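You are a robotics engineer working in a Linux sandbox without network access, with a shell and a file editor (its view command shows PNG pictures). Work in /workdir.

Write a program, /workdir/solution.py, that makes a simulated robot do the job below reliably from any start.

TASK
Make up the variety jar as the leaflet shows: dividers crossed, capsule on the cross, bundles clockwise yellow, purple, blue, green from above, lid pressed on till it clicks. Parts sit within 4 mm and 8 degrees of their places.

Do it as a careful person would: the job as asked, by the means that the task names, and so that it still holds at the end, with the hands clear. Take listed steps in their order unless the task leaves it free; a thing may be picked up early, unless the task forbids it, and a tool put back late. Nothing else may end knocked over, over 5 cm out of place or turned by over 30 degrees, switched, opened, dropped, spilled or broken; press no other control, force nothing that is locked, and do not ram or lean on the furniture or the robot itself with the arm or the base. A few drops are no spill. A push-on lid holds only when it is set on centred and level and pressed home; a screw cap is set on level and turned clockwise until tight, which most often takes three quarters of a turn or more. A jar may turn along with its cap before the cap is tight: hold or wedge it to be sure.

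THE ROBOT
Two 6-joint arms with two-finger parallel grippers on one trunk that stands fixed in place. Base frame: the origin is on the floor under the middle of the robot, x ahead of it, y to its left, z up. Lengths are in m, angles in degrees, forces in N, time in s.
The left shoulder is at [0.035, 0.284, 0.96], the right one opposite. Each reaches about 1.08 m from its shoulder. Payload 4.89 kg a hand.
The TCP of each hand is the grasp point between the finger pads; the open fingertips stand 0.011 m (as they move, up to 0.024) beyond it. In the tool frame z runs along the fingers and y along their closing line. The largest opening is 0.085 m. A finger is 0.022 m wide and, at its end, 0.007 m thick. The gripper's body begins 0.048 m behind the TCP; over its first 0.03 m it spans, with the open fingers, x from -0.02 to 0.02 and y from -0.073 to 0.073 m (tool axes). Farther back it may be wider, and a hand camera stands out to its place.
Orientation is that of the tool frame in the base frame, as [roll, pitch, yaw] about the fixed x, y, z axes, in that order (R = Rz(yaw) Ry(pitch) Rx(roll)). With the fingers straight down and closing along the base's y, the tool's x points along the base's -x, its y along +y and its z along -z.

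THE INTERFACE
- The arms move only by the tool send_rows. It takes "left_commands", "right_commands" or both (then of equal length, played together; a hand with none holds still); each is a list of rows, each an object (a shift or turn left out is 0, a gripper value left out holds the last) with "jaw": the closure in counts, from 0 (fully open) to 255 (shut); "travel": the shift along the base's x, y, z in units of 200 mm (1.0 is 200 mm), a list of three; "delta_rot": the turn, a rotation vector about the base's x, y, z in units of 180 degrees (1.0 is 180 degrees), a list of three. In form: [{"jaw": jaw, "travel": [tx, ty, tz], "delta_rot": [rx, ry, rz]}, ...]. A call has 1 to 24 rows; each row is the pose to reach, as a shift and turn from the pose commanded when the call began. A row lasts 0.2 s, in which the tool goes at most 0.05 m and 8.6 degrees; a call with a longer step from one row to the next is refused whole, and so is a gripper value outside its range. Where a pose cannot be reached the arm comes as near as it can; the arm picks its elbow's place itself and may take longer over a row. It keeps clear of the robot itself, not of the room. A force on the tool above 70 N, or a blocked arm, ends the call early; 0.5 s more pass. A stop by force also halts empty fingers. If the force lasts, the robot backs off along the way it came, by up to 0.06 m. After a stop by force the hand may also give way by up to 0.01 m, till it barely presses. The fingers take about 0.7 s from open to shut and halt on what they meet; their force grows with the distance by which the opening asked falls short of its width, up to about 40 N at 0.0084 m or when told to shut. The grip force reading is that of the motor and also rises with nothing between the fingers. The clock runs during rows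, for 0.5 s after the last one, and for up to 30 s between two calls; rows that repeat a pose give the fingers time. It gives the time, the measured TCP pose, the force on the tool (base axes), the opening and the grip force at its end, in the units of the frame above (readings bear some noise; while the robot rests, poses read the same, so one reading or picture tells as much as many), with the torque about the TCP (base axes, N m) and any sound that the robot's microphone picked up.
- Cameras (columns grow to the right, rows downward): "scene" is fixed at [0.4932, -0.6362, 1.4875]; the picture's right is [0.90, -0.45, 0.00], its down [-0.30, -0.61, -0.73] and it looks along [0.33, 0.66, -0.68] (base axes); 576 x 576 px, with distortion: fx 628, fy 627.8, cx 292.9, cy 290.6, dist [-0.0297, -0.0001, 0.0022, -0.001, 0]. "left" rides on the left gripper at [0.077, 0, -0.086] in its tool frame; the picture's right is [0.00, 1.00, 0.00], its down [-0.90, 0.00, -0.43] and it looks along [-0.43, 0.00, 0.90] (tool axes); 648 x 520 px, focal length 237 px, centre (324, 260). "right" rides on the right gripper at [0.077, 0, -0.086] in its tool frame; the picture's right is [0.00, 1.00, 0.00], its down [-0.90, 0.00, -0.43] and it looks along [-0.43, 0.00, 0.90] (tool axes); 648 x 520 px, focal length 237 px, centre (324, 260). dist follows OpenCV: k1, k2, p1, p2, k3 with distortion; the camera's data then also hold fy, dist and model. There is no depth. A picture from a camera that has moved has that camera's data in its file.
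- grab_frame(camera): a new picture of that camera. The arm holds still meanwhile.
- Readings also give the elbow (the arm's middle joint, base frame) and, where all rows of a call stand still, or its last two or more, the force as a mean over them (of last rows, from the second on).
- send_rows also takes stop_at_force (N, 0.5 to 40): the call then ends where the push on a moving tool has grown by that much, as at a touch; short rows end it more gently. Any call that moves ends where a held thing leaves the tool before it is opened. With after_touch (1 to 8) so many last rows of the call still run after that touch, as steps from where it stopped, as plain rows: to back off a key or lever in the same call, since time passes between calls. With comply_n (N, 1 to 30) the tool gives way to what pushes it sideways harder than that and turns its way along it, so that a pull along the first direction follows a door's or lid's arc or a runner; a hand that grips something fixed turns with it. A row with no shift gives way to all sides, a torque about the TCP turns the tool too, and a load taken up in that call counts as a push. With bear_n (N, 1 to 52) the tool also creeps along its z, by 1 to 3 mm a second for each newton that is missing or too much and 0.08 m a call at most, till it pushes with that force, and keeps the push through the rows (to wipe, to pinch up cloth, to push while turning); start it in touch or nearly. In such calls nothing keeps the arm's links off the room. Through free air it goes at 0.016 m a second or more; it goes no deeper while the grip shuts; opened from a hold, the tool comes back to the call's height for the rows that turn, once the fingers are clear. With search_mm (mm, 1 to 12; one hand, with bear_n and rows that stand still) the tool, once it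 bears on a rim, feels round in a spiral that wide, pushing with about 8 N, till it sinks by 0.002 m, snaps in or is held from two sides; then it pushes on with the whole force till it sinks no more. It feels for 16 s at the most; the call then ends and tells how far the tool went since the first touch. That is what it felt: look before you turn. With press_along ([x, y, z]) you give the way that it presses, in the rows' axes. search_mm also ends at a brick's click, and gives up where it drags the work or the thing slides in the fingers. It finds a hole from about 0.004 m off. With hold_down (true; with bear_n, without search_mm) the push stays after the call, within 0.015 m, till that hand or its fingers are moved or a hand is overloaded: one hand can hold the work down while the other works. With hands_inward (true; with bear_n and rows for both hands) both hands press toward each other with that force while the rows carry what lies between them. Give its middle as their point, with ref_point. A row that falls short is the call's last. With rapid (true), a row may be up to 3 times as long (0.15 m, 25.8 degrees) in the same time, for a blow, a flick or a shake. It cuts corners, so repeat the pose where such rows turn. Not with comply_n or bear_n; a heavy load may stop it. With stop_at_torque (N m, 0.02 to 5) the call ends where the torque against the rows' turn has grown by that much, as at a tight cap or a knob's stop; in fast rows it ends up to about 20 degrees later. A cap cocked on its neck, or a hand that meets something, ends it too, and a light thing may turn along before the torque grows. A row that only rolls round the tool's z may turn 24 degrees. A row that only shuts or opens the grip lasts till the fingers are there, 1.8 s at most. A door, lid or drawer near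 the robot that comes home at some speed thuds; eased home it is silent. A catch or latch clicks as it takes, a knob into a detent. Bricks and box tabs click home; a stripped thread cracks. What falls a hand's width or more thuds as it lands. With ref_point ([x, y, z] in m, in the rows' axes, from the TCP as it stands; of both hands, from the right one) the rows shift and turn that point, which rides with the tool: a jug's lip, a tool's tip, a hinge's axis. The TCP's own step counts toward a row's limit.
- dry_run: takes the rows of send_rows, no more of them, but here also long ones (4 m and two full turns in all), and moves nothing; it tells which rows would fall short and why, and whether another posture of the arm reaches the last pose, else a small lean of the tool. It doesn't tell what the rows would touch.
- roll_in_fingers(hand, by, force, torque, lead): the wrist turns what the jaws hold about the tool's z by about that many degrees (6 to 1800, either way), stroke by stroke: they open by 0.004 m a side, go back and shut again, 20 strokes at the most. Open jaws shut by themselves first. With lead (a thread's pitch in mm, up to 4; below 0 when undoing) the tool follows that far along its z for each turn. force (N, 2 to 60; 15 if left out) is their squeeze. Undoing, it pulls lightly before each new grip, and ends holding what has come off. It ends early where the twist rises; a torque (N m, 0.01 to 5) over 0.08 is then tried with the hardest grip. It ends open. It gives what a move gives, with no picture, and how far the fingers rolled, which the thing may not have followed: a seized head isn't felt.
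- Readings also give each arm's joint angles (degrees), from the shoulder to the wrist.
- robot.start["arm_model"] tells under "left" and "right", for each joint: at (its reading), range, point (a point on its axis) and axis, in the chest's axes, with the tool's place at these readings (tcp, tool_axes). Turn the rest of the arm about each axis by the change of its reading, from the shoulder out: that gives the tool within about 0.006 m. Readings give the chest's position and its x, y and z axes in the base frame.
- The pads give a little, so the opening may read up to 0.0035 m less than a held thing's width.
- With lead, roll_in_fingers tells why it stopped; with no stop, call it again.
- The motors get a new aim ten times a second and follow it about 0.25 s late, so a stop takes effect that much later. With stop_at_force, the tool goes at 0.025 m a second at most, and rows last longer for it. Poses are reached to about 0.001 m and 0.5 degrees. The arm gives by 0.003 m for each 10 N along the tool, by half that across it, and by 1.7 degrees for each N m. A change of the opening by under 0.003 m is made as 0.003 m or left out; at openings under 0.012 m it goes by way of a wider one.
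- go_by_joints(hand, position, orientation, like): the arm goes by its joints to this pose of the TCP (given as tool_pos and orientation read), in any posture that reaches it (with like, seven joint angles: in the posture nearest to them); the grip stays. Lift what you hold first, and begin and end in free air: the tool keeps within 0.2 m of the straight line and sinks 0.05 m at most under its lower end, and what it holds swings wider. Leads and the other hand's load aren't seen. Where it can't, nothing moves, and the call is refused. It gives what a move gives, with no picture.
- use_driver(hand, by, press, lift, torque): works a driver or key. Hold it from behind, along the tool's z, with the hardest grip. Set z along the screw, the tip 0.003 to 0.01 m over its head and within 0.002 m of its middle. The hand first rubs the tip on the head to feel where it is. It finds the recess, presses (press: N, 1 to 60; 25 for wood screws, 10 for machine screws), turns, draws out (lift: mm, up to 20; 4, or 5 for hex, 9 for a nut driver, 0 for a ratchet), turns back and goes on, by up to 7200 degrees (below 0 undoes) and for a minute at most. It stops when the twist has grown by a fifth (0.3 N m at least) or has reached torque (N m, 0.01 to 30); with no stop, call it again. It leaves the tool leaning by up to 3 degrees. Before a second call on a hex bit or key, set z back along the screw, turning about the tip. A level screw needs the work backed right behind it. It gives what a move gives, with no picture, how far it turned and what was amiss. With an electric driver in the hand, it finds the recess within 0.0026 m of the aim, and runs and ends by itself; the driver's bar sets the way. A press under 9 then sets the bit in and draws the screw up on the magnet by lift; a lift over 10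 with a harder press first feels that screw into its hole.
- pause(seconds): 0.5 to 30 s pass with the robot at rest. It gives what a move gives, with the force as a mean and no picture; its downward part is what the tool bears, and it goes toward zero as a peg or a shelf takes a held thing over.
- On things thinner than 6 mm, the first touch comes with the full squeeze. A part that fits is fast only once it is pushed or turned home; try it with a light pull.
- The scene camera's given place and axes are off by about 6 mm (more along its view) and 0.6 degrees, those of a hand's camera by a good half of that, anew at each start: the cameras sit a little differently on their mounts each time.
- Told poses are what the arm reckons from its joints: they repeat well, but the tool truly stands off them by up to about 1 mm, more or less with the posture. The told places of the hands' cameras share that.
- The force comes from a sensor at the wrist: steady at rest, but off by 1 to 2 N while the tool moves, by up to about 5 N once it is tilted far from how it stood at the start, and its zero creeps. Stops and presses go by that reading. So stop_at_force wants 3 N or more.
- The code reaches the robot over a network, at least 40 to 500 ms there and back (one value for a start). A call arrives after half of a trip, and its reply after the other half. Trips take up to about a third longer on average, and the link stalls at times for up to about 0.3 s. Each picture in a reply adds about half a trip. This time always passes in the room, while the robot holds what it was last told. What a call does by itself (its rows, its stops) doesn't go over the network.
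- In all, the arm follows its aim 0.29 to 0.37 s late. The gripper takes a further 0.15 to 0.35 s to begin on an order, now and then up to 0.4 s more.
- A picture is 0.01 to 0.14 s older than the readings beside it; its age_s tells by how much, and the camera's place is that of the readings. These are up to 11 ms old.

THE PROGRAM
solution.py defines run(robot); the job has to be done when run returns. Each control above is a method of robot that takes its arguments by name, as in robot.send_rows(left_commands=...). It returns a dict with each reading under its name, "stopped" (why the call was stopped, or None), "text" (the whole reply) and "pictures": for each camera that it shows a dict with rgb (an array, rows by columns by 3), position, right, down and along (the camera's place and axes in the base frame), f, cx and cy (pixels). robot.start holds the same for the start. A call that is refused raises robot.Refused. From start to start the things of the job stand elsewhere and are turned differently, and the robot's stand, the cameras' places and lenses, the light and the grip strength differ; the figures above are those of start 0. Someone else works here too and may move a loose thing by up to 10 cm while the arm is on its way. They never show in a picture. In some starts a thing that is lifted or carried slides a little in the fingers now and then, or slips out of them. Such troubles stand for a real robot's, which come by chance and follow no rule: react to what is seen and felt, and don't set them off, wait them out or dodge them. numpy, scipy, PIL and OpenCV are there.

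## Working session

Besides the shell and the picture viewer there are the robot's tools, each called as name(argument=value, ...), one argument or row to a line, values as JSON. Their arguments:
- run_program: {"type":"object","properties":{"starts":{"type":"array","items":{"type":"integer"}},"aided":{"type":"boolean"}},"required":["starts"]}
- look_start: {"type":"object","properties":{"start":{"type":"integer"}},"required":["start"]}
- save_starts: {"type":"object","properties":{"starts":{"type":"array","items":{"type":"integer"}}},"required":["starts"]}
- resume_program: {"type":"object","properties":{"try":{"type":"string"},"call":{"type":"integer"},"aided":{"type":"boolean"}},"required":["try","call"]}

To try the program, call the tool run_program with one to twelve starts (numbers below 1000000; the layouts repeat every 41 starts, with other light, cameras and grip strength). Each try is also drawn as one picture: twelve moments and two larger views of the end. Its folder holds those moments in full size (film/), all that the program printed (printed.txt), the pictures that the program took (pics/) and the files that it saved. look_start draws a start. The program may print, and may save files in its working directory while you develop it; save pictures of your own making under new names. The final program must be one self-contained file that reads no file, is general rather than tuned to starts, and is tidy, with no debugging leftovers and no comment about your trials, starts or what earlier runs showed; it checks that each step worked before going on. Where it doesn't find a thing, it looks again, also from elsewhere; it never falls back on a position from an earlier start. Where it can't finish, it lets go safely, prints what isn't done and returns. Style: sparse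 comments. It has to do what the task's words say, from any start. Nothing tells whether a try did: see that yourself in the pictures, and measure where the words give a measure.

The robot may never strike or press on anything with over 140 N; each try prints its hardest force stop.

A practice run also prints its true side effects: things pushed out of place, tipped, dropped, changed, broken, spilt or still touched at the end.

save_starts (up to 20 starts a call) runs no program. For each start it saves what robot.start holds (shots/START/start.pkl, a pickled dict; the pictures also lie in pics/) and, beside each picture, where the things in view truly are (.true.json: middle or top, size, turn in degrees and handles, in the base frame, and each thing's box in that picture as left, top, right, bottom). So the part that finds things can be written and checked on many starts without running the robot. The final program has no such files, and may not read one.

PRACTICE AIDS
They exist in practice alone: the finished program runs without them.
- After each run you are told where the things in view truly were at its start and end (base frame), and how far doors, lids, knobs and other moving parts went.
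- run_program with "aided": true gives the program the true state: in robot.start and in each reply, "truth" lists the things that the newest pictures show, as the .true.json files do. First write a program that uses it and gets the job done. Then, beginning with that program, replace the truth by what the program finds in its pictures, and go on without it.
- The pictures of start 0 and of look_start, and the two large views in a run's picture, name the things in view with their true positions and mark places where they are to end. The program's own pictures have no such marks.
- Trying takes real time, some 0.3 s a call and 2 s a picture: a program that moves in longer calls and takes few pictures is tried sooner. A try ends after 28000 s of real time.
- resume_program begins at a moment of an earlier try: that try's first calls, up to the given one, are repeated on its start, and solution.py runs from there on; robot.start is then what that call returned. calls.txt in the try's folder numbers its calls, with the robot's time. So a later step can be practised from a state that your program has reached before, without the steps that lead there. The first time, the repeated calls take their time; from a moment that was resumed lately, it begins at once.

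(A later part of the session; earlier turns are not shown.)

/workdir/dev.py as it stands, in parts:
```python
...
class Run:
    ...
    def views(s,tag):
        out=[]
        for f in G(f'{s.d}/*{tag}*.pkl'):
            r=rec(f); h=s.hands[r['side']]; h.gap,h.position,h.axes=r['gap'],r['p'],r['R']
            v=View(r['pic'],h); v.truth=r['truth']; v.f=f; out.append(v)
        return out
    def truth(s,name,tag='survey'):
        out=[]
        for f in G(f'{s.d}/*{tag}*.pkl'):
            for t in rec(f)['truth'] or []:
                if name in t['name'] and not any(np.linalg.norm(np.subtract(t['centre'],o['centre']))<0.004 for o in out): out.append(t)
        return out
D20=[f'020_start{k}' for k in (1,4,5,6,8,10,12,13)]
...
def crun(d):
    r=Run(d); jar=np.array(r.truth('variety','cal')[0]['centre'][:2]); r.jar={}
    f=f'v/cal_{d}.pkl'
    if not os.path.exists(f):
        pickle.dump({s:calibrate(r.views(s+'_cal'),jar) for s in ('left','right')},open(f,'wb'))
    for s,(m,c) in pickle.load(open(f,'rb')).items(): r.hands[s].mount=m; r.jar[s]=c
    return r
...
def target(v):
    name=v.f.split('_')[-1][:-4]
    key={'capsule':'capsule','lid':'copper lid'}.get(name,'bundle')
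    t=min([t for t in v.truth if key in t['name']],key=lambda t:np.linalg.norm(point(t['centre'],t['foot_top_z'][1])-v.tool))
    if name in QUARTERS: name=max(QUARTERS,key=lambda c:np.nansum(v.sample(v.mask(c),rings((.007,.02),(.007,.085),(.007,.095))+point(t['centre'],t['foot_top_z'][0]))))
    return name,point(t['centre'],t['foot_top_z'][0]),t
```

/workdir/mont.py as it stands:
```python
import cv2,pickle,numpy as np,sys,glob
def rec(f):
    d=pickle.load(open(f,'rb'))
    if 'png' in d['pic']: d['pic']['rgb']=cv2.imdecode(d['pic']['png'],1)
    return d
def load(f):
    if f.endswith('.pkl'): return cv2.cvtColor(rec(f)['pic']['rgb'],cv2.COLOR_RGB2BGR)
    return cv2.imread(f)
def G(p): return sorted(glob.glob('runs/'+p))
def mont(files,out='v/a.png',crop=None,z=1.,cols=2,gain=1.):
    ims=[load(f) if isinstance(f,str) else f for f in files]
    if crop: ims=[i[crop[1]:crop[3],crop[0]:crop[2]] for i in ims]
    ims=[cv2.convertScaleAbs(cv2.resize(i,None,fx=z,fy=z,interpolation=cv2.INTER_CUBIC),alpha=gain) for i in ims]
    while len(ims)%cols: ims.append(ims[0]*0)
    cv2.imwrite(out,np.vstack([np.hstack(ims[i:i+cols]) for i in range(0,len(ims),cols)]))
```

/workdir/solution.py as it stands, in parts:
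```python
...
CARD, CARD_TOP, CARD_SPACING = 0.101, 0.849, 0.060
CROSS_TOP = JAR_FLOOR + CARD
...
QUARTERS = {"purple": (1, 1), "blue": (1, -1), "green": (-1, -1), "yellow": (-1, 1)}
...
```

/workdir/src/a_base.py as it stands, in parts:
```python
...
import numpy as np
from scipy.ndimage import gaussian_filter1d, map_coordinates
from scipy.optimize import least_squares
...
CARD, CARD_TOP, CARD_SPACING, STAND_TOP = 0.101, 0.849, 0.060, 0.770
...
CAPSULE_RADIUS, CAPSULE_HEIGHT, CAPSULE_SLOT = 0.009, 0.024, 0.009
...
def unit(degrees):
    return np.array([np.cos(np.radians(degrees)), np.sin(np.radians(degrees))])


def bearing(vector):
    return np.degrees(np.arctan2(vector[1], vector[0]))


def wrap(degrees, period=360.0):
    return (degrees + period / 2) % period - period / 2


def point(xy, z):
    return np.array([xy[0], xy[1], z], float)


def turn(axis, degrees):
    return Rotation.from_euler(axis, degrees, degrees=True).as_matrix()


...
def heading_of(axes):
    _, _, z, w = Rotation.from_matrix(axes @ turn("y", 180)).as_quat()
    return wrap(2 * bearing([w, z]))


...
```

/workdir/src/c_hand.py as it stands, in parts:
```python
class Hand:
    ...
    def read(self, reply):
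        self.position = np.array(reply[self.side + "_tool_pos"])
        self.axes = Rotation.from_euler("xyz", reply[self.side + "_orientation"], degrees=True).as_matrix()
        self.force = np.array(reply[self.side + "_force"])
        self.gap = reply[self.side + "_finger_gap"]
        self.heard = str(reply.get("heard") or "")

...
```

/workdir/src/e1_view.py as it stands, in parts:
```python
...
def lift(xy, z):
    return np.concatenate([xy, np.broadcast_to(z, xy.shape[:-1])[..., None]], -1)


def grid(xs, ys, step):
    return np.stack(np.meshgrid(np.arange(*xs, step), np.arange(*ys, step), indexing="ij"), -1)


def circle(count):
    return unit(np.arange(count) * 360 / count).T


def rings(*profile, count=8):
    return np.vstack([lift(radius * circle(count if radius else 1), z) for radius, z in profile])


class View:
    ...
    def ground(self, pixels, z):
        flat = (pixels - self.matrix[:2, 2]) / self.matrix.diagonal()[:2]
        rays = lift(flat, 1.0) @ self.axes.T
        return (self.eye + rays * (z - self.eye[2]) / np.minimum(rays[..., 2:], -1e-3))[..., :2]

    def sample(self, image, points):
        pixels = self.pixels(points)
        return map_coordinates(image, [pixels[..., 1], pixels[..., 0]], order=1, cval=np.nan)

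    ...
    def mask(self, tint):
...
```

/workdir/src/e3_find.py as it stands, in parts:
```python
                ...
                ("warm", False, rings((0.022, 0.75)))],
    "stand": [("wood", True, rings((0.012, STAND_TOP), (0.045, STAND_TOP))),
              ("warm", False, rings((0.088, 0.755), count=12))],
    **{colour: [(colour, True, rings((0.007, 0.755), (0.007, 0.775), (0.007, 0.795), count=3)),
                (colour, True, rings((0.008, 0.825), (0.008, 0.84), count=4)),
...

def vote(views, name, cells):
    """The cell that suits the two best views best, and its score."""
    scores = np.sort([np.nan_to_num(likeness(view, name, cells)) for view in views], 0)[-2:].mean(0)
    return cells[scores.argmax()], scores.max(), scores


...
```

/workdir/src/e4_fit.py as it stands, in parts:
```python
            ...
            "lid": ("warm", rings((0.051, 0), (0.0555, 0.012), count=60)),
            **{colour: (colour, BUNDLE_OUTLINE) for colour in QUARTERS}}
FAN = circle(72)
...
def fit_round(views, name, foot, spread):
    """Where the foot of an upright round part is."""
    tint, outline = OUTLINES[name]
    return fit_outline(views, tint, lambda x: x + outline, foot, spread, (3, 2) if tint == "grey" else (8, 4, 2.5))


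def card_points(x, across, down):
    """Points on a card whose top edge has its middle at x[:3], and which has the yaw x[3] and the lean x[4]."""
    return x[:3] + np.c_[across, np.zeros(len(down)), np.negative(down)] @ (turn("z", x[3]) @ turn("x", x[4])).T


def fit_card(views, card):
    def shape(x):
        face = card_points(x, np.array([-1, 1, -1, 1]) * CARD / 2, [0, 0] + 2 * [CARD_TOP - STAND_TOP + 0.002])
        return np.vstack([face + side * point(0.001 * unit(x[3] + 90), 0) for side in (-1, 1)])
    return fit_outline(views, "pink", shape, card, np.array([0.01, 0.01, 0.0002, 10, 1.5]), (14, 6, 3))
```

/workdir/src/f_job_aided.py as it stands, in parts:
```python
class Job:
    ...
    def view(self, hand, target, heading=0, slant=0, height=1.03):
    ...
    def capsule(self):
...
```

View /workdir/v/a.png

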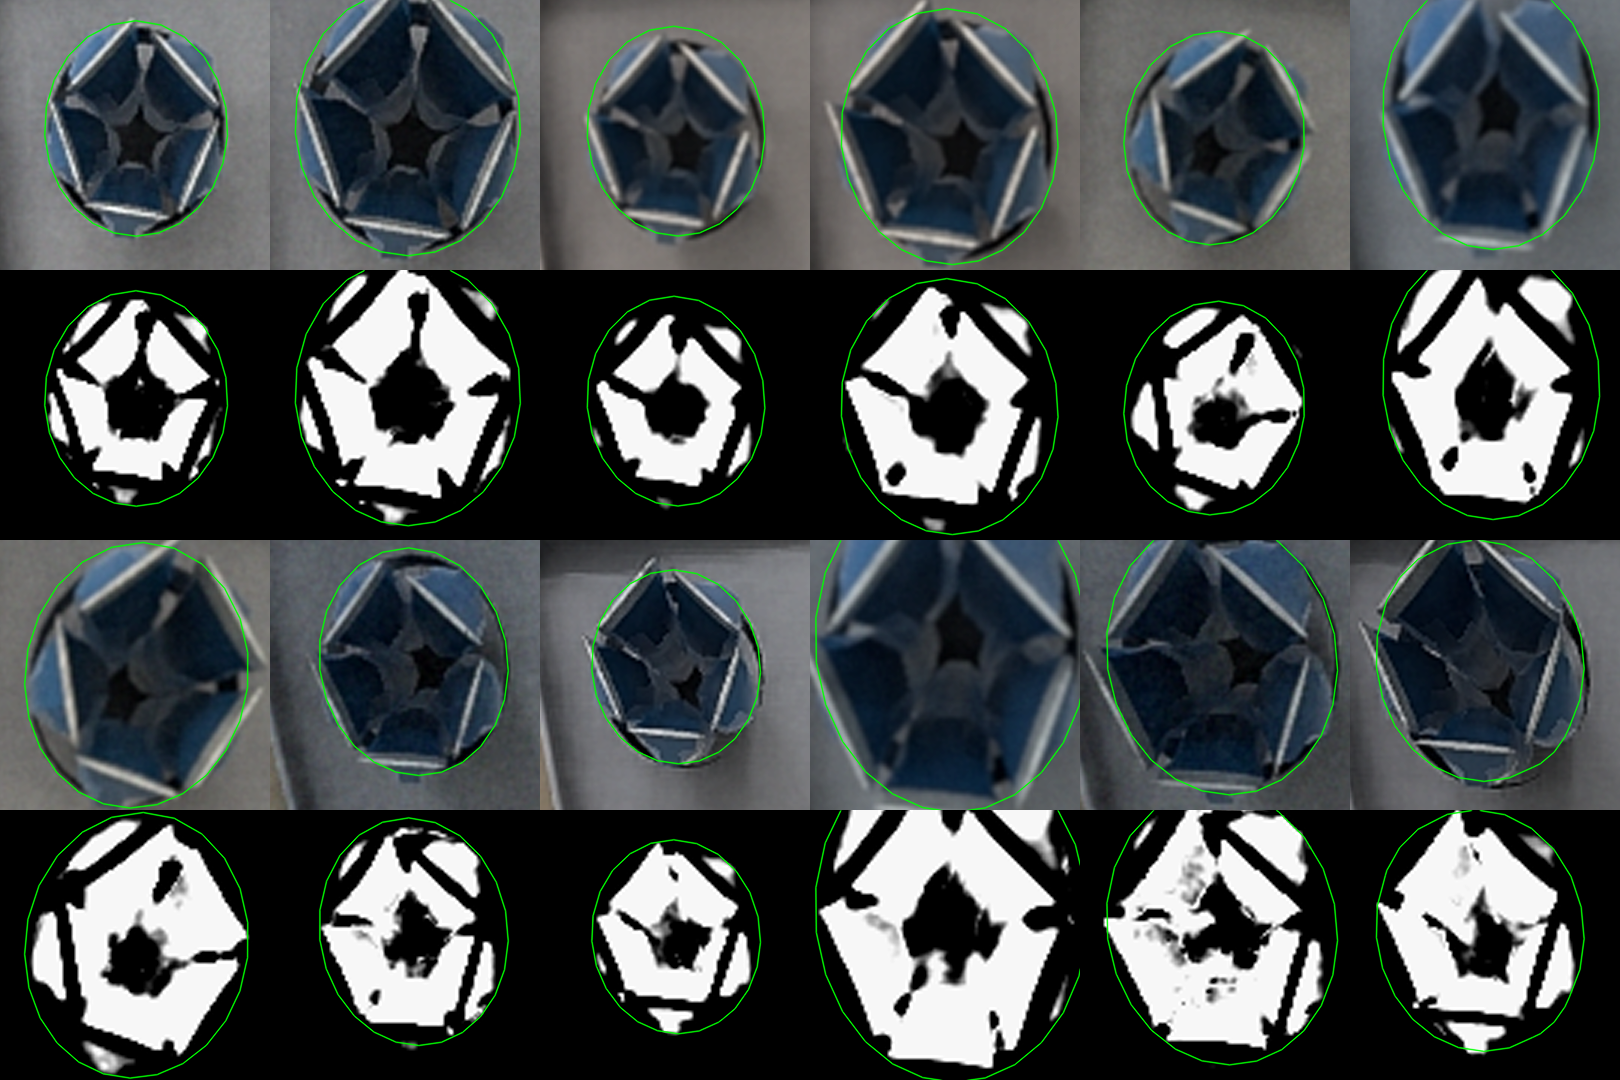

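```bash
cd /workdir && cat >> src/e4_fit.py <<'EOF'
def match(view, image, middle, reach, size, step, patterns):
    """Slides patterns of bright lines over the picture, laid flat at the height of `middle`.

    `patterns(offsets)` yields a label, the distances from the lines and where the pattern counts.
    Gives the best score, its place and its label.
    """
    inner, outer = round(size / step), round((size + reach) / step)
    cells = middle[:2] + grid((-outer, outer + 1), (-outer, outer + 1), 1) * step
    flat = view.sample(image + view.blind, lift(cells, middle[2]))
    flat = np.where(np.isfinite(flat), flat, np.nan_to_num(flat).mean()).astype(np.float32)
    width, best = 0.0005 + 0.7 * (view.eye[2] - middle[2]) / view.matrix[0, 0], (-1.0, None, None)
    for label, distance, counts in patterns(grid((-inner, inner + 1), (-inner, inner + 1), 1) * step):
        kernel = (1 - (distance / width) ** 2) * np.exp(-(distance / width) ** 2 / 2) * counts
        kernel -= abs(kernel) * kernel.sum() / abs(kernel).sum()
        score = cv2.matchTemplate(flat, (2 * kernel / abs(kernel).sum()).astype(np.float32), cv2.TM_CCORR)
        if score.max() > best[0]:
            best = score.max(), cells[inner:-inner, inner:-inner].reshape(-1, 2)[score.argmax()], label
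    return best


APO = {5: (0.012, 0.0125, 0.013, 0.0135, 0.014), 6: (0.0125, 0.013, 0.0135, 0.014, 0.0145)}
def fit_crimps(view, top):
    """The middle of the pentagon or hexagon that a bundle's crimped ends form."""
    def polygons(offsets):
        for sides in (5, 6):
          for apothem in APO[sides]:
            for phase in range(0, 360 // sides, 6):
                along = offsets @ (circle(sides) @ turn("z", phase)[:2, :2]).T
                yield (sides, apothem), along.max(-1) - apothem, np.hypot(*offsets.T).T < along.max(-1) * 1.13
    return match(view, np.log(view.rgb.min(2) + 12), top, 0.008, 0.02, 0.0003, polygons)


def pinkness(view):
    return np.log(view.rgb[..., 0] + view.rgb[..., 2] + 20)


def fit_cross(view, jar):
    """The score, the middle and the yaw of the crossed dividers' top edges."""
    def crosses(offsets):
        for yaw in np.arange(-14, 14.1, 1.0):
            distances = abs(offsets @ turn("z", yaw)[:2, :2])
            yield yaw, distances.min(-1), abs(distances.max(-1) - 0.03) < 0.017
    return match(view, pinkness(view), point(jar, CROSS_TOP), 0.006, 0.05, 0.0003, crosses)


EOF
cat > t5.py <<'EOF'
from dev import *
import time
rng=np.random.default_rng(0)
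rows=[];ims=[]
for d in D20:
    r=crun(d)
    for tag in ('pre_','after_yellow'):
        for v in r.views(tag):
            for t in v.truth:
                if 'bundle' not in t['name']: continue
                top=point(t['centre'],t['foot_top_z'][1]); off=(top-v.eye)[:2]; h=v.eye[2]-top[2]
                sl=np.degrees(np.arctan(np.hypot(*off)/h))
                if sl>30 or h<0.09: continue
                name=max(QUARTERS,key=lambda c:np.nansum(v.sample(v.mask(c),rings((.007,-.01))+top)))
                t0=time.time();s,x,l=fit_crimps(v,top+point(rng.normal(0,.002,2),0))
                e=turn('z',-bearing(off))@point(x-top[:2],0)*1000
                rows.append((sl,h,name,e[:2],s,l,tag,time.time()-t0))
for x in sorted(rows,key=lambda x:(x[6],x[0])): print('%.0f %.2f'%x[:2],x[2],x[3],'%.2f'%x[4],x[5],x[6][:3],'%.1f'%x[7])
EOF
python3 t5.py
```

```text
4 0.18 blue [0.49 0.07] 0.73 (5, 0.012) aft 1.2
4 0.18 blue [ 0.51 -0.59] 0.75 (5, 0.012) aft 1.2
5 0.18 blue [-1.31 -0.6 ] 0.86 (5, 0.012) aft 1.2
9 0.18 purple [0.31 1.27] 0.58 (5, 0.012) aft 1.2
9 0.18 yellow [-0.75 -0.82] 0.73 (5, 0.012) aft 1.2
10 0.18 yellow [ 0.28 -0.04] 0.63 (5, 0.012) aft 1.4
10 0.18 purple [-0.5   0.07] 0.51 (5, 0.012) aft 1.3
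10 0.17 blue [-0.66  0.81] 0.64 (5, 0.012) aft 1.2
10 0.18 green [0.63 0.34] 0.55 (5, 0.012) aft 1.3
10 0.18 green [ 0.28 -1.45] 0.57 (5, 0.012) aft 1.3
11 0.18 blue [0.09 0.09] 0.68 (5, 0.012) aft 1.3
11 0.18 blue [1.4  0.27] 0.68 (5, 0.012) aft 1.2
14 0.18 purple [-0.62 -1.1 ] 0.53 (5, 0.012) aft 1.2
14 0.18 purple [ 0.81 -0.79] 0.51 (5, 0.012) aft 1.2
15 0.18 purple [-0.59  1.51] 0.54 (5, 0.012) aft 1.2
16 0.18 blue [-0.78  0.26] 0.92 (5, 0.012) aft 1.2
17 0.18 green [1.62 0.46] 0.40 (5, 0.012) aft 1.3
18 0.18 green [ 0.95 -1.23] 0.45 (5, 0.012) aft 1.2
18 0.18 green [-0.58 -0.41] 0.49 (5, 0.012) aft 1.2
20 0.17 purple [0.75 1.19] 0.47 (5, 0.012) aft 1.2
21 0.18 yellow [1.35 0.33] 0.51 (5, 0.012) aft 1.2
22 0.18 yellow [ 0.63 -0.77] 0.53 (5, 0.012) aft 1.2
23 0.17 green [-0.99  0.4 ] 0.37 (5, 0.012) aft 1.2
23 0.18 yellow [-0.67  1.15] 0.60 (5, 0.012) aft 1.3
25 0.18 purple [-0.54 -0.4 ] 0.54 (5, 0.012) aft 1.1
27 0.18 green [-0.18 -0.18] 0.48 (5, 0.012) aft 1.2
28 0.17 yellow [0.13 1.59] 0.35 (5, 0.012) aft 1.2
1 0.14 blue [1.14 0.27] 0.67 (5, 0.012) pre 1.2
3 0.14 blue [0.63 1.17] 0.70 (5, 0.012) pre 1.2
4 0.14 blue [ 0.19 -1.42] 0.67 (5, 0.012) pre 1.2
5 0.12 blue [-0.62 -0.2 ] 0.59 (5, 0.012) pre 1.2
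6 0.14 blue [-0.35 -0.67] 0.70 (5, 0.012) pre 1.2
6 0.15 blue [ 1.89 -0.09] 0.69 (5, 0.012) pre 1.2
9 0.23 purple [ 4.84 -4.98] 0.01 (5, 0.0135) pre 1.2
11 0.24 purple [-6.21  1.95] 0.01 (5, 0.012) pre 1.2
11 0.25 purple [2.26 6.76] 0.01 (5, 0.012) pre 1.2
13 0.25 purple [-3.42  9.45] 0.01 (6, 0.0135) pre 1.3
13 0.24 purple [-5.66 -4.11] 0.01 (5, 0.0135) pre 1.2
14 0.25 purple [-6.22 -1.63] 0.00 (5, 0.012) pre 1.3
14 0.14 blue [1.48 0.13] 0.70 (5, 0.012) pre 1.3
14 0.24 purple [-5.86  1.88] 0.02 (5, 0.0135) pre 1.2
14 0.23 purple [-8.27 -5.11] 0.01 (5, 0.0125) pre 1.2
14 0.25 purple [0.6  1.39] 0.00 (5, 0.012) pre 1.1
14 0.24 purple [-3.48 -7.01] 0.01 (5, 0.0125) pre 1.2
15 0.24 purple [8.57 0.98] 0.01 (5, 0.012) pre 1.2
15 0.24 purple [-3.91  2.03] 0.01 (5, 0.014) pre 1.2
17 0.22 purple [ 2.58 -3.55] 0.01 (5, 0.0135) pre 1.2
19 0.24 purple [  0.81 -11.94] 0.00 (5, 0.014) pre 1.3
21 0.14 green [-2.26  0.62] 0.50 (5, 0.012) pre 1.2
24 0.25 purple [4.9  5.45] 0.01 (5, 0.0135) pre 1.2
25 0.26 purple [-5.84 -2.  ] 0.01 (5, 0.0135) pre 1.4
26 0.16 blue [ 1.21 -1.01] 0.48 (5, 0.012) pre 1.2
27 0.15 green [-0.07 -1.24] 0.28 (5, 0.012) pre 1.2
27 0.15 blue [1.15 0.96] 0.57 (5, 0.012) pre 1.1
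27 0.15 green [1.35 1.32] 0.35 (5, 0.012) pre 1.3
27 0.25 purple [-4.89  6.56] 0.01 (6, 0.0145) pre 1.2
27 0.15 blue [1.8  1.47] 0.35 (5, 0.012) pre 1.3
27 0.25 purple [-10.18  -2.83] 0.01 (5, 0.0135) pre 1.1
27 0.15 blue [ 1.89 -0.98] 0.34 (5, 0.012) pre 1.2
27 0.15 green [ 1.06 -0.93] 0.39 (5, 0.012) pre 1.2
27 0.15 purple [ 1.25 -1.83] 0.34 (5, 0.012) pre 1.2
27 0.15 green [-0.85 -0.73] 0.49 (5, 0.012) pre 1.2
27 0.15 purple [-0.16 -1.33] 0.45 (5, 0.012) pre 1.2
27 0.15 blue [-0.67 -1.46] 0.46 (5, 0.012) pre 1.2
27 0.15 yellow [-0.16 -1.01] 0.52 (5, 0.012) pre 1.3
27 0.25 purple [-10.93  -7.24] 0.03 (5, 0.014) pre 1.2
27 0.15 blue [0.17 0.71] 0.31 (5, 0.012) pre 1.2
27 0.15 green [0.67 0.08] 0.45 (5, 0.012) pre 1.2
28 0.24 purple [-6.56 -1.82] 0.01 (6, 0.0145) pre 1.2
28 0.25 purple [-0.27  8.43] 0.08 (5, 0.012) pre 1.2
28 0.15 purple [-1.23 -0.75] 0.36 (5, 0.012) pre 1.2
28 0.25 purple [ 4.46 -9.03] 0.07 (5, 0.0125) pre 1.2
28 0.25 purple [1.7 5.7] 0.09 (5, 0.0125) pre 1.2
28 0.15 green [0.14 1.44] 0.47 (5, 0.012) pre 1.2
28 0.24 purple [-2.06 11.67] 0.10 (5, 0.014) pre 1.2
28 0.15 green [-0.35  0.58] 0.43 (5, 0.012) pre 1.2
28 0.15 blue [0.03 0.83] 0.41 (5, 0.012) pre 1.2
28 0.24 purple [-8.09 -7.8 ] 0.07 (5, 0.013) pre 1.2
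29 0.12 blue [0.16 0.42] 0.62 (5, 0.012) pre 1.2
29 0.14 green [1.2  1.29] 0.51 (5, 0.012) pre 1.2
29 0.21 purple [0.59 9.79] 0.18 (5, 0.014) pre 1.2
29 0.25 green [-7.23  0.98] 0.12 (5, 0.012) pre 1.2
```

```bash
cd /workdir && sed -i 's/APO = .*/APO = {5: (0.0105, 0.011, 0.0115, 0.012, 0.0125), 6: ()}/' src/e4_fit.py && sed -i "s/'bundle' not in/'small bundle' not in/; s/sl>30/sl>42/" t5.py && sed -i '$d' t5.py && cat >> t5.py <<'EOF'
import collections
print(collections.Counter((x[2],x[5][1]) for x in rows))
for lo,hi in ((0,10),(10,20),(20,30),(30,36),(36,42)):
    a=np.array([np.r_[x[3],x[4]] for x in rows if lo<=x[0]<hi]); print(lo,hi,len(a),a.mean(0),a.std(0),abs(a).max(0),a[:,2].min())
for d in D20:
    r=crun(d)
    for tag in ('after_first','after_second','after_capsule','after_blue','after_yellow'):
      for v in r.views(tag):
        T=[t for t in v.truth if 'slotted' in t['name'] and np.hypot(*(t['centre'][:2]-r.jar['left']))<.03]
        s,x,l=fit_cross(v,r.jar[v.hand.side]); print(d[9:],tag[6:9],'%.2f'%s,(x-r.jar[v.hand.side])*1000,l,end=' | ')
        if tag=='after_second': print([( (t['centre'][:2]-r.jar[v.hand.side])*1000,wrap(t['yaw'],90),t['tilt']) for t in T],end='')
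    print()
EOF
python3 t5.py | sed 's/array//g'
```

```text
Counter({('blue', 0.012): 20, ('green', 0.012): 17, ('purple', 0.012): 12, ('yellow', 0.012): 9, ('blue', 0.0115): 4, ('green', 0.011): 4, ('yellow', 0.011): 3, ('blue', 0.011): 3, ('purple', 0.0115): 3, ('yellow', 0.0115): 2, ('purple', 0.0125): 2, ('purple', 0.011): 2})
0 10 13 [ 0.01 -0.16  0.69] [0.87 0.65 0.08] [1.9  1.29 0.85] 0.5055103302001953
10 20 13 [ 0.32 -0.09  0.59] [0.92 0.86 0.13] [1.67 1.62 0.92] 0.392742782831192
20 30 29 [-0.    0.14  0.45] [1.15 0.94 0.09] [2.66 1.75 0.62] 0.28412213921546936
30 36 17 [-1.08  0.08  0.41] [2.29 0.85 0.09] [4.27 1.49 0.53] 0.2595391571521759
36 42 9 [-1.72  0.19  0.4 ] [3.17 1.11 0.07] [5.74 2.03 0.49] 0.30034708976745605
1 fir 0.04 [ 2.4 -6. ] -3.0 | 1 sec 0.55 [1.2 0. ] 0.0 | [(([1.25, 0.05]), 0.0, 0), (([2.25, 0.05]), 0.0, 180)]1 cap 0.51 [1.8 0. ] 0.0 | 1 blu 0.28 [2.1 0. ] 0.0 | 1 yel 0.43 [ 1.8 -0.3] 0.0 | 
4 fir 0.05 [ 0. -6.] 0.0 | 4 sec 0.48 [ 1.5 -1.5] 0.0 | [(([ 1.01, -1.07]), 0.0, 1), (([ 1.01, -1.07]), 0.0, 180)]4 cap 0.43 [ 1.5 -0.9] 0.0 | 4 blu 0.29 [ 0.3 -1.5] 0.0 | 4 yel 0.43 [ 0.6 -1.5] 0.0 | 
5 fir 0.05 [ 0.3 -5.1] -1.0 | 5 sec 0.44 [1.5 0. ] 0.0 | [(([1.26, 0.24]), 0.0, 1), (([1.26, 0.24]), 0.0, 180)]5 cap 0.42 [ 0.9 -0.3] 0.0 | 5 blu 0.43 [ 0.9 -0.6] 0.0 | 5 yel 0.60 [ 0.6 -0.6] 0.0 | 
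6 fir 0.05 [ 2.7 -5.7] 0.0 | 6 sec 0.56 [ 0.3 -0.3] 0.0 | [(([-0.66, -0.11]), 0.0, 0), (([ 0.34, -0.11]), 0.0, 180)]6 cap 0.51 [ 0.3 -0.3] 0.0 | 6 blu 0.55 [ 0.6 -0.3] 0.0 | 6 yel 0.65 [0.6 0. ] 0.0 | 
8 fir 0.04 [ 5.4 -3. ] 0.0 | 8 sec 0.03 [ 5.7 -6. ] 10.0 | [(([-2.1 ,  1.25]), 1.0, 16), (([ 0.9 , 16.25]), -1.0, 141)]8 cap 0.05 [-0.3 -6. ] -6.0 | 
10 fir 0.03 [3.  1.5] -4.0 | 10 sec 0.45 [1.2 0.6] 0.0 | [(([0.92, 1.49]), 0.0, 0), (([0.92, 1.49]), 0.0, 180)]10 cap 0.44 [1.2 1.2] 0.0 | 10 blu 0.38 [ 1.2 -0.3] -1.0 | 10 yel 0.33 [ 1.5 -0.3] -1.0 | 
12 fir 0.07 [ 1.2 -4.8] -1.0 | 12 sec 0.53 [-0.3  0.3] 0.0 | [(([-0.71,  0.33]), 0.0, 0), (([0.29, 0.33]), 0.0, 180)]12 cap 0.52 [-0.3  0.3] 0.0 | 12 blu 0.31 [-0.3 -0.6] 0.0 | 12 yel 0.44 [-0.3 -0.9] 0.0 | 
13 fir 0.02 [-6.  -0.6] 13.0 | 13 sec 0.56 [3.  0.6] 0.0 | [(([3.77, 2.05]), 0.0, 0), (([3.77, 2.05]), 0.0, 180)]13 cap 0.49 [3.3 0.6] 0.0 | 13 blu 0.51 [3.  0.9] 0.0 | 13 yel 0.51 [3.9 0.3] 0.0 | 
```

```bash
cd /workdir && python3 - <<'EOF'
p='src/e4_fit.py'; s=open(p).read()
a=s.index("APO = "); b=s.index("def pinkness")
s=s[:a]+'''def fit_crimps(view, top):
    """The score and the middle of the pentagon that a bundle's five crimped ends form."""
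    def pentagons(offsets):
        for phase in range(0, 72, 6):
            along = (offsets @ turn("z", phase)[:2, :2] @ circle(5).T).max(-1)
            yield phase, along - 0.012, np.linalg.norm(offsets, axis=-1) < 1.13 * along
    return match(view, np.log(view.rgb.min(2) + 12), top, 0.009, 0.02, 0.0003, pentagons)[:2]


'''+s[b:]
s+='''def pink_patches(view, z, least):
    """The middle, the yaw and the sides of each large pink patch, laid flat at the height."""
    count, labels, stats, _ = cv2.connectedComponentsWithStats((view.mask("pink") > 0.5).astype(np.uint8))
    for label in 1 + np.flatnonzero(stats[1:, cv2.CC_STAT_AREA] > least):
        cells = view.ground(np.argwhere(labels == label)[:, ::-1], z)
        middle, sides, yaw = cv2.minAreaRect(cells.astype(np.float32) * 1000)
        yield np.array(middle) / 1000, yaw + 90 * (sides[1] > sides[0]), np.sort(sides) / 1000


def slot_shows(view, card):
    """How far the middle of the card's top edge is cut away, from 0 to 1."""
    def pink(across):
        return np.nan_to_num(view.sample(view.mask("pink"), card_points(card, across, [0.001] * 3))).mean()
    return min(pink([-0.015, -0.013, -0.011]), pink([0.011, 0.013, 0.015])) - pink([-0.001, 0, 0.001])


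def standing_cards(view):
    cards = []
    for middle, yaw, sides in pink_patches(view, 0.83, 120):
        if 0.075 < sides[1] < 0.15:
            card, miss = fit_card([view], np.r_[middle, CARD_TOP, yaw, 0])
            cards.append((card, miss, slot_shows(view, card)))
    return cards


'''
open(p,'w').write(s)
EOF
cat > t6.py <<'EOF'
from dev import *
import collections
E=collections.defaultdict(list)
for d in D20:
    r=crun(d)
    for tag in ('standA','standB','pre_first','pre_second','low_first','low_second'):
        for v in r.views(tag):
            T=[t for t in v.truth if 'slotted' in t['name'] and t['centre'][2]<.7995 and np.hypot(*(t['centre'][:2]-r.jar['left']))>.03]
            C=standing_cards(v)
            for t in T:
                if tag[:3] in('pre','low') and np.hypot(*(t['centre'][:2]-v.tool[:2]))>.035: continue
                if not C: print('none',v.f); continue
                c,m,s=min(C,key=lambda c:np.hypot(*(c[0][:2]-t['centre'][:2])))
                e=turn('z',-t['yaw'])@point(c[:2]-t['centre'][:2],0)*1000
                E[tag[:6] if tag[0]=='s' else tag[:3],t['tilt']<90].append(np.r_[e[:2],wrap(c[3]-t['yaw'],180),c[4],m,s])
            for c,m,s in C:
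                if min([np.hypot(*(c[:2]-t['centre'][:2])) for t in T]+[9])>.01: print('extra',v.f[5:],c,'%.1f'%m)
for k in sorted(E):
    a=np.array(E[k]); print(k,len(a),'mean',a.mean(0),'sd',a.std(0),'min',a.min(0),'max',a.max(0))
EOF
time python3 t6.py
```

```text
extra 020_start1/022_left_standA_second.pkl [ 0.77  0.13  0.85 79.57 -3.57] 1.7
extra 020_start1/016_left_standB_first.pkl [  0.98   0.01   0.85 170.17  -5.18] 14.9
extra 020_start1/023_left_standB_second.pkl [ 0.77  0.06  0.85 76.36  2.93] 2.5
extra 020_start1/023_left_standB_second.pkl [  0.98   0.02   0.85 177.88   0.33] 11.9
none runs/020_start1/024_left_pre_second.pkl
none runs/020_start1/025_left_low_second.pkl
extra 020_start4/022_left_standA_second.pkl [ 0.78  0.06  0.85 14.78 24.56] 18.8
extra 020_start5/016_left_standB_first.pkl [  1.05  -0.14   0.85 133.85  -0.  ] 1.8
extra 020_start5/023_left_standB_second.pkl [  1.05  -0.15   0.85 130.94  -0.02] 1.8
extra 020_start6/022_left_standA_second.pkl [  0.74   0.14   0.85  72.96 -14.41] 2.5
extra 020_start6/016_left_standB_first.pkl [  1.06   0.03   0.85 147.72   0.05] 1.7
extra 020_start6/023_left_standB_second.pkl [ 0.76  0.13  0.85 81.15 -3.55] 1.7
extra 020_start6/023_left_standB_second.pkl [  1.07   0.01   0.85 140.46   0.02] 1.7
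extra 020_start8/022_left_standA_second.pkl [ 0.77  0.07  0.85 76.4  -1.08] 2.0
extra 020_start8/016_left_standB_first.pkl [  1.03   0.04   0.85 133.59  -0.01] 1.7
extra 020_start8/023_left_standB_second.pkl [ 0.77  0.08  0.85 83.93  0.01] 1.8
extra 020_start8/023_left_standB_second.pkl [  1.03   0.03   0.85 123.44  -0.05] 1.9
extra 020_start10/026_left_standA_second.pkl [  0.78   0.1    0.85  94.65 -30.7 ] 9.8
extra 020_start10/027_left_standB_second.pkl [ 0.75  0.06  0.85 50.34 -4.27] 0.6
extra 020_start12/022_left_standA_second.pkl [ 0.76  0.03  0.85 61.46  6.16] 1.1
extra 020_start12/023_left_standB_second.pkl [ 0.77  0.03  0.85 65.04  5.9 ] 2.0
extra 020_start12/017_left_pre_first.pkl [ 0.8   0.32  0.85 74.42 -0.74] 2.0
extra 020_start12/018_left_low_first.pkl [ 0.8   0.32  0.85 74.41 -0.83] 1.9
extra 020_start13/022_left_standA_second.pkl [ 0.75 -0.02  0.85 99.19  9.34] 2.2
extra 020_start13/023_left_standB_second.pkl [ 0.77 -0.05  0.85 77.86 31.71] 16.6
extra 020_start13/024_right_pre_second.pkl [ 0.71  0.09  0.85 99.49  1.05] 2.1
('low', False) 7 mean [0.63 0.91 1.3  0.49 1.32 0.02] sd [3.87 2.23 2.05 1.48 0.46 0.05] min [-5.65 -2.95 -2.82 -0.75  0.56  0.  ] max [8.63 4.37 2.86 3.76 2.05 0.14]
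('low', True) 9 mean [ 0.33 -1.7  -1.7  -0.35  1.27  0.14] sd [4.78 1.95 3.33 1.27 0.47 0.31] min [-11.82  -5.86  -7.74  -2.42   0.46  -0.18] max [5.05 0.88 3.41 1.65 1.95 0.81]
('pre', False) 7 mean [-0.48  0.51  1.6  -0.03  1.94 -0.06] sd [5.31 2.35 1.36 2.23 0.56 0.24] min [-9.45 -2.81 -1.24 -3.79  0.95 -0.61] max [10.13  4.5   2.91  4.27  2.83  0.24]
('pre', True) 9 mean [-0.14 -1.31 -0.6  -0.84  1.52  0.11] sd [4.81 2.66 4.35 1.36 0.73 0.23] min [-11.04  -5.97  -7.61  -3.34   0.29  -0.03] max [6.49 3.92 7.11 0.87 2.75 0.71]
('standA', False) 16 mean [-0.12  1.15  0.03  2.61  1.24  0.  ] sd [0.62 1.25 0.29 1.43 0.25 0.  ] min [-1.22 -2.03 -0.51 -1.2   0.82  0.  ] max [1.08 3.13 0.69 3.88 1.77 0.  ]
('standA', True) 8 mean [ 0.78 -1.23 -0.38 -1.9   1.43  0.66] sd [2.24 0.55 0.89 2.95 0.42 0.29] min [-1.17 -1.71 -2.6  -3.81  0.84  0.  ] max [6.43 0.12 0.37 5.8  2.01 0.96]
('standB', False) 16 mean [-0.12  1.15  0.14  2.32  0.81  0.  ] sd [0.48 1.15 0.33 1.41 0.27 0.  ] min [-1.07 -1.87 -0.43 -1.38  0.41  0.  ] max [0.55 2.72 0.66 3.79 1.26 0.  ]
('standB', True) 8 mean [-0.2  -1.28  0.05 -3.09  1.42  0.85] sd [0.57 0.33 0.44 0.3  0.35 0.15] min [-1.17 -1.67 -0.61 -3.51  0.79  0.5 ] max [ 0.58 -0.77  0.75 -2.65  1.79  0.98]
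real	0m12.276s
user	0m12.178s
sys	0m0.491s
```

```bash
cd /workdir && python3 - <<'EOF'
p='src/e3_find.py'; s=open(p).read()
s=s.replace('''    return cells[scores.argmax()], scores.max(), scores''','''    return cells[scores.argmax()], scores.max()''')
a=s.index('    "stand": ['); b=s.index('    **{colour')
s=s[:a]+'''    "stand": [("wood", True, rings((0.012, STAND_TOP), (0.045, STAND_TOP))),
              ("pink", True, rings((0.03, 0.79), (0.04, 0.81), (0.035, 0.83), count=12))],
'''+s[b:]
s=s.replace('''def vote(views''','''def around(middle, reach, step):
    return middle + grid((-reach, reach), (-reach, reach), step).reshape(-1, 2)


def vote(views''')
open(p,'w').write(s)
p='src/e4_fit.py'; s=open(p).read()
s+='''def slit_yaw(view, foot):
    """The yaw of the slits in the capsule's foot."""
    facing, angles = bearing(view.eye - foot), np.arange(-64, 65.0)
    wall = np.array([lift(CAPSULE_RADIUS * unit(facing + angles).T, z) for z in (0.003, 0.0045, 0.006)])
    red = np.nan_to_num(view.sample(view.rgb[..., 0] - view.rgb[..., 1], foot + wall)).mean(0)
    gaps = 1 - red / maximum_filter1d(red, 41).clip(1)
    yaws = np.arange(-45, 45, 0.5)
    weights = np.exp(-(wrap(angles - yaws[:, None], 90) / 8) ** 2) * np.cos(np.radians(angles))
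    return facing + yaws[(weights @ gaps / weights.sum(1)).argmax()]


'''
open(p,'w').write(s)
p='src/a_base.py'; s=open(p).read()
s=s.replace("import gaussian_filter1d, map_coordinates","import map_coordinates, maximum_filter1d")
open(p,'w').write(s)
EOF
cat > t7.py <<'EOF'
from dev import *
import collections
E=collections.defaultdict(list)
for d in D20:
    r=crun(d)
    vs=r.views('survey'); c,s=vote(vs,'stand',grid((0.62,1.0),(-0.6,0.6),0.008).reshape(-1,2)); t=r.truth('stand')[0]
    E['stand',''].append(np.r_[(c-t['centre'][:2])*1000,s])
    for tag in ('pre_','low_','grip_capsule','held_capsule','near_capsule'):
        for v in r.views(tag):
            name=v.f.split('_')[-1][:-4]
            if name in('first','second'): continue
            name,foot,t=target(v)
            if tag in('pre_','low_'):
                x,s=vote([v],name,around(foot[:2]+[.001,.002],.12,.004))
                e=turn('z',-heading_of(v.tool_axes))@point(x-foot[:2],0)*1000
                E[name,tag].append(np.r_[e[:2],s])
            if name=='capsule':
                x,q=fit_round([v],name,foot,np.array([.01,.01,.0001]))
                E['slit',tag].append([wrap(slit_yaw(v,x)-t['yaw'],90),q])
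                if tag=='grip_capsule': print(d,'%.0f %.1f'%(wrap(t['yaw']-heading_of(v.tool_axes),90),wrap(slit_yaw(v,x)-t['yaw'],90)),(x-foot)*1000,q)
for k in sorted(E):
    a=np.array(E[k]); print(k,len(a),'mean',a.mean(0),'sd',a.std(0),'min',a.min(0),'max',a.max(0))
EOF
time python3 t7.py
```

```text
020_start1 -36 4.5 [ 1.29 -0.15  0.  ] 0.9427448361205031
020_start4 3 0.2 [ 0.57  0.61 -0.  ] 0.09149624123696103
020_start5 40 -1.6 [1.13 0.16 0.  ] 0.9619695107485896
020_start6 -19 6.2 [ 1.21 -0.56  0.  ] 0.4022006245138997
020_start8 25 -3.4 [ 1.11 -0.03  0.  ] 0.8976941567460952
020_start10 28 0.1 [-0.28 -0.41 -0.  ] 0.12293349562289156
020_start10 28 2.3 [ 0.96 -0.36  0.  ] 1.0655022614162926
020_start12 -25 0.9 [ 1.34 -0.31  0.  ] 0.9636872607287819
020_start13 -4 6.5 [ 0.87 -0.9   0.  ] 1.1357899625573187
('blue', 'low_') 7 mean [13.01  0.82  0.4 ] sd [3.7  1.78 0.07] min [ 9.   -2.    0.27] max [21.01  1.98  0.48]
('blue', 'pre_') 7 mean [11.29 -0.89  0.46] sd [3.61 2.78 0.08] min [ 5.   -6.03  0.34] max [16.99  1.95  0.57]
('capsule', 'low_') 9 mean [-0.47  0.6   0.42] sd [2.68 2.64 0.06] min [-3.42 -2.01  0.35] max [5.02 5.98 0.5 ]
('capsule', 'pre_') 9 mean [-1.81 -0.29  0.38] sd [1.81 1.93 0.07] min [-3.42 -2.    0.28] max [1.01 2.23 0.55]
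('green', 'low_') 7 mean [11.29 -0.9   0.48] sd [6.71 2.77 0.1 ] min [ 5.   -5.98  0.32] max [25.01  1.97  0.68]
('green', 'pre_') 7 mean [11.29  1.39  0.51] sd [3.62 2.54 0.07] min [ 4.99 -2.05  0.4 ] max [17.01  5.91  0.59]
('lid', 'low_') 7 mean [-1.86  1.43  0.78] sd [4.64 2.55 0.02] min [-11.    -2.     0.74] max [1.   6.   0.82]
('lid', 'pre_') 7 mean [ 1.   -0.86  0.86] sd [0.01 2.8  0.02] min [ 0.98 -6.    0.83] max [1.   2.   0.89]
('purple', 'low_') 7 mean [10.15  0.24  0.47] sd [7.92 2.9  0.07] min [-3.01 -2.05  0.38] max [21.01  6.    0.58]
('purple', 'pre_') 7 mean [10.72  0.82  0.49] sd [4.7  2.81 0.06] min [ 1.02 -2.07  0.38] max [17.01  6.    0.57]
('slit', 'grip_capsule') 9 mean [1.75 0.73] sd [3.23 0.39] min [-3.4   0.09] max [6.51 1.14]
('slit', 'held_capsule') 8 mean [0.62 0.69] sd [2.7  0.47] min [-4.2   0.08] max [4.28 1.16]
('slit', 'low_') 9 mean [1.85 0.57] sd [5.25 0.51] min [-7.89  0.09] max [12.34  1.25]
('slit', 'near_capsule') 8 mean [0.13 0.94] sd [1.92 0.16] min [-3.23  0.69] max [3.37 1.18]
('slit', 'pre_') 9 mean [3.87 0.44] sd [11.46  0.5 ] min [-8.73  0.08] max [34.12  1.23]
('stand', '') 8 mean [  2.63 -21.5    0.28] sd [6.46 8.37 0.05] min [ -9.   -32.     0.19] max [14.   -2.    0.36]
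('yellow', 'low_') 8 mean [15.   -1.49  0.41] sd [7.21 2.4  0.05] min [ 1.01 -6.    0.33] max [25.    2.    0.49]
('yellow', 'pre_') 8 mean [10.    0.5   0.41] sd [7.94 3.43 0.04] min [-3.   -6.    0.34] max [21.    6.    0.47]
real	0m19.447s
user	0m16.129s
sys	0m3.320s
```

```bash
cd /workdir && python3 - <<'EOF'
p='src/e4_fit.py'; s=open(p).read()
a=s.index('def match('); b=s.index('def pink_patches')
s=s[:a]+'''def ridge(distance):
    return (1 - distance ** 2) * np.exp(-distance ** 2 / 2)


def match(view, image, middle, reach, size, step, patterns):
    """Slides patterns over the picture, laid flat at the height of `middle`; gives the best score, place and label.

    `patterns(offsets, blur)` yields labels and kernels.
    """
    inner, outer = round(size / step), round((size + reach) / step)
    cells = middle[:2] + grid((-outer, outer + 1), (-outer, outer + 1), 1) * step
    flat = view.sample(image, lift(cells, middle[2]))
    flat = np.where(np.isfinite(flat), flat, np.nan_to_num(flat).mean()).astype(np.float32)
    blur, best = 0.7 * (view.eye[2] - middle[2]) / view.matrix[0, 0], (-1.0, None, None)
    for label, kernel in patterns(grid((-inner, inner + 1), (-inner, inner + 1), 1) * step, blur):
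        kernel = kernel - abs(kernel) * kernel.sum() / abs(kernel).sum()
        score = cv2.matchTemplate(flat, (2 * kernel / abs(kernel).sum()).astype(np.float32), cv2.TM_CCORR)
        if score.max() > best[0]:
            best = score.max(), cells[inner:-inner, inner:-inner].reshape(-1, 2)[score.argmax()], label
    return best


def fit_crimps(view, top, reach):
    """The score and the middle of the pentagon that a bundle's five crimped ends form."""
    def pentagons(offsets, blur):
        for phase in range(0, 72, 6):
            along = (offsets @ turn("z", phase)[:2, :2] @ circle(5).T).max(-1)
            yield phase, ridge((along - 0.012) / (blur + 0.0005)) * (np.linalg.norm(offsets, axis=-1) < 1.13 * along)
    return match(view, np.log(view.rgb.min(2) + 12), top, reach, 0.02, 0.0003, pentagons)[:2]


def fit_disc(view, top, reach):
    """The score and the middle of the white disc on the capsule."""
    def disc(offsets, blur):
        distance = (np.linalg.norm(offsets, axis=-1) - 0.0066) / (blur + 0.0003)
        yield None, distance * np.exp(-distance ** 2 / 2)
    red, blue = view.rgb[..., 0], view.rgb[..., 2]
    return match(view, (red - blue) / (red + blue + 20), top, reach, 0.01, 0.0001, disc)[:2]


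def fit_cross(view, jar):
    """The score, the middle and the yaw of the crossed dividers' top edges."""
    def crosses(offsets, blur):
        for yaw in np.arange(-14, 14.1, 1.0):
            distances = abs(offsets @ turn("z", yaw)[:2, :2])
            yield yaw, ridge(distances.min(-1) / (blur + 0.0005)) * (abs(distances.max(-1) - 0.03) < 0.017)
    return match(view, np.log(view.rgb[..., ::2].sum(2) + 20), point(jar, CROSS_TOP), 0.007, 0.05, 0.0003, crosses)


'''+s[b:]
open(p,'w').write(s)
EOF
cat > t7.py <<'EOF'
from dev import *
import collections
E=collections.defaultdict(list)
for d in D20:
    r=crun(d)
    for tag in ('pre_capsule','low_capsule','grip_capsule','held_capsule','near_capsule','after_capsule','after_yellow'):
        for v in r.views(tag):
            T=[t for t in v.truth if 'capsule' in t['name']]
            if not T: continue
            t=T[0]; top=point(t['centre'],t['centre'][2]+.012)
            s,x=fit_disc(v,top,.008)
            e=turn('z',-heading_of(v.tool_axes))@point(x-top[:2],0)*1000
            sy=wrap(slit_yaw(v,point(x,top[2]-.024))-t['yaw'],90)
            intool=(turn('z',-heading_of(v.tool_axes))@(point(x,top[2])-v.tool))[1]*1000
            E[tag].append([*e[:2],s,sy,intool])
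            if tag in('grip_capsule',): print(d,'%.0f %.1f'%(wrap(t['yaw']-heading_of(v.tool_axes),90),sy),e,'%.2f %.2f'%(s,intool))
for k in E:
    a=np.array(E[k]); print(k,len(a),'mean',a.mean(0),'sd',a.std(0),'min',a.min(0),'max',a.max(0))
EOF
time python3 t7.py
```

```text
020_start1 -36 3.5 [-0.24  0.14  0.  ] 0.25 0.48
020_start4 3 -0.3 [0.4 0.6 0. ] 0.30 0.30
020_start5 40 0.1 [-0.4  0.4  0. ] 0.29 0.20
020_start6 -19 4.0 [-2.87  0.62  0.  ] 0.10 0.43
020_start8 25 -0.0 [-0.2  0.5  0. ] 0.30 0.10
020_start10 28 0.1 [-0.3 -0.3  0. ] 0.35 -69.93
020_start10 28 1.1 [-0.8 -0.5  0. ] 0.24 0.30
020_start12 -25 0.9 [-0.3 -0.3  0. ] 0.33 -0.60
020_start13 -4 -0.3 [-0.6 -1.9  0. ] 0.32 -0.90
pre_capsule 9 mean [-0.34 -0.01  0.29  0.77  0.11] sd [0.3  0.55 0.03 1.75 0.63] min [-0.8  -0.8   0.22 -2.96 -0.8 ] max [0.1  0.81 0.34 2.95 1.  ]
low_capsule 9 mean [ 0.34  0.83  0.3   0.75 -6.34] sd [ 1.75  2.31  0.05  1.32 18.01] min [ -0.84  -0.9    0.18  -2.27 -57.26] max [5.23 7.18 0.35 1.99 1.01]
grip_capsule 9 mean [-0.59 -0.08  0.28  1.01 -7.74] sd [ 0.86  0.76  0.07  1.53 21.99] min [ -2.87  -1.9    0.1   -0.34 -69.93] max [0.4  0.62 0.35 3.96 0.48]
held_capsule 8 mean [-0.6  -0.1   0.26  0.94 -0.03] sd [0.95 0.61 0.06 1.69 0.44] min [-2.77 -1.5   0.11 -0.91 -0.8 ] max [0.4  0.6  0.32 3.49 0.3 ]
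near_capsule 8 mean [-0.3  -0.07  0.27  0.79  0.02] sd [0.57 0.85 0.04 1.07 0.55] min [-1.03 -1.94  0.22 -0.9  -1.12] max [0.86 1.02 0.33 2.8  0.72]
after_capsule 8 mean [-0.63  0.09  0.32 -0.52 -0.13] sd [ 1.16  1.    0.12 17.79  6.09] min [ -3.61  -1.6    0.   -33.63  -5.4 ] max [ 0.2   2.29  0.39 21.15 14.52]
after_yellow 7 mean [-0.44 -0.34  0.34 -6.64 20.53] sd [ 0.88  0.4   0.02 20.19 16.52] min [ -1.5   -0.9    0.31 -40.82  -0.9 ] max [ 0.7   0.11  0.38 30.47 48.93]
real	0m4.338s
user	0m4.225s
sys	0m0.309s
```

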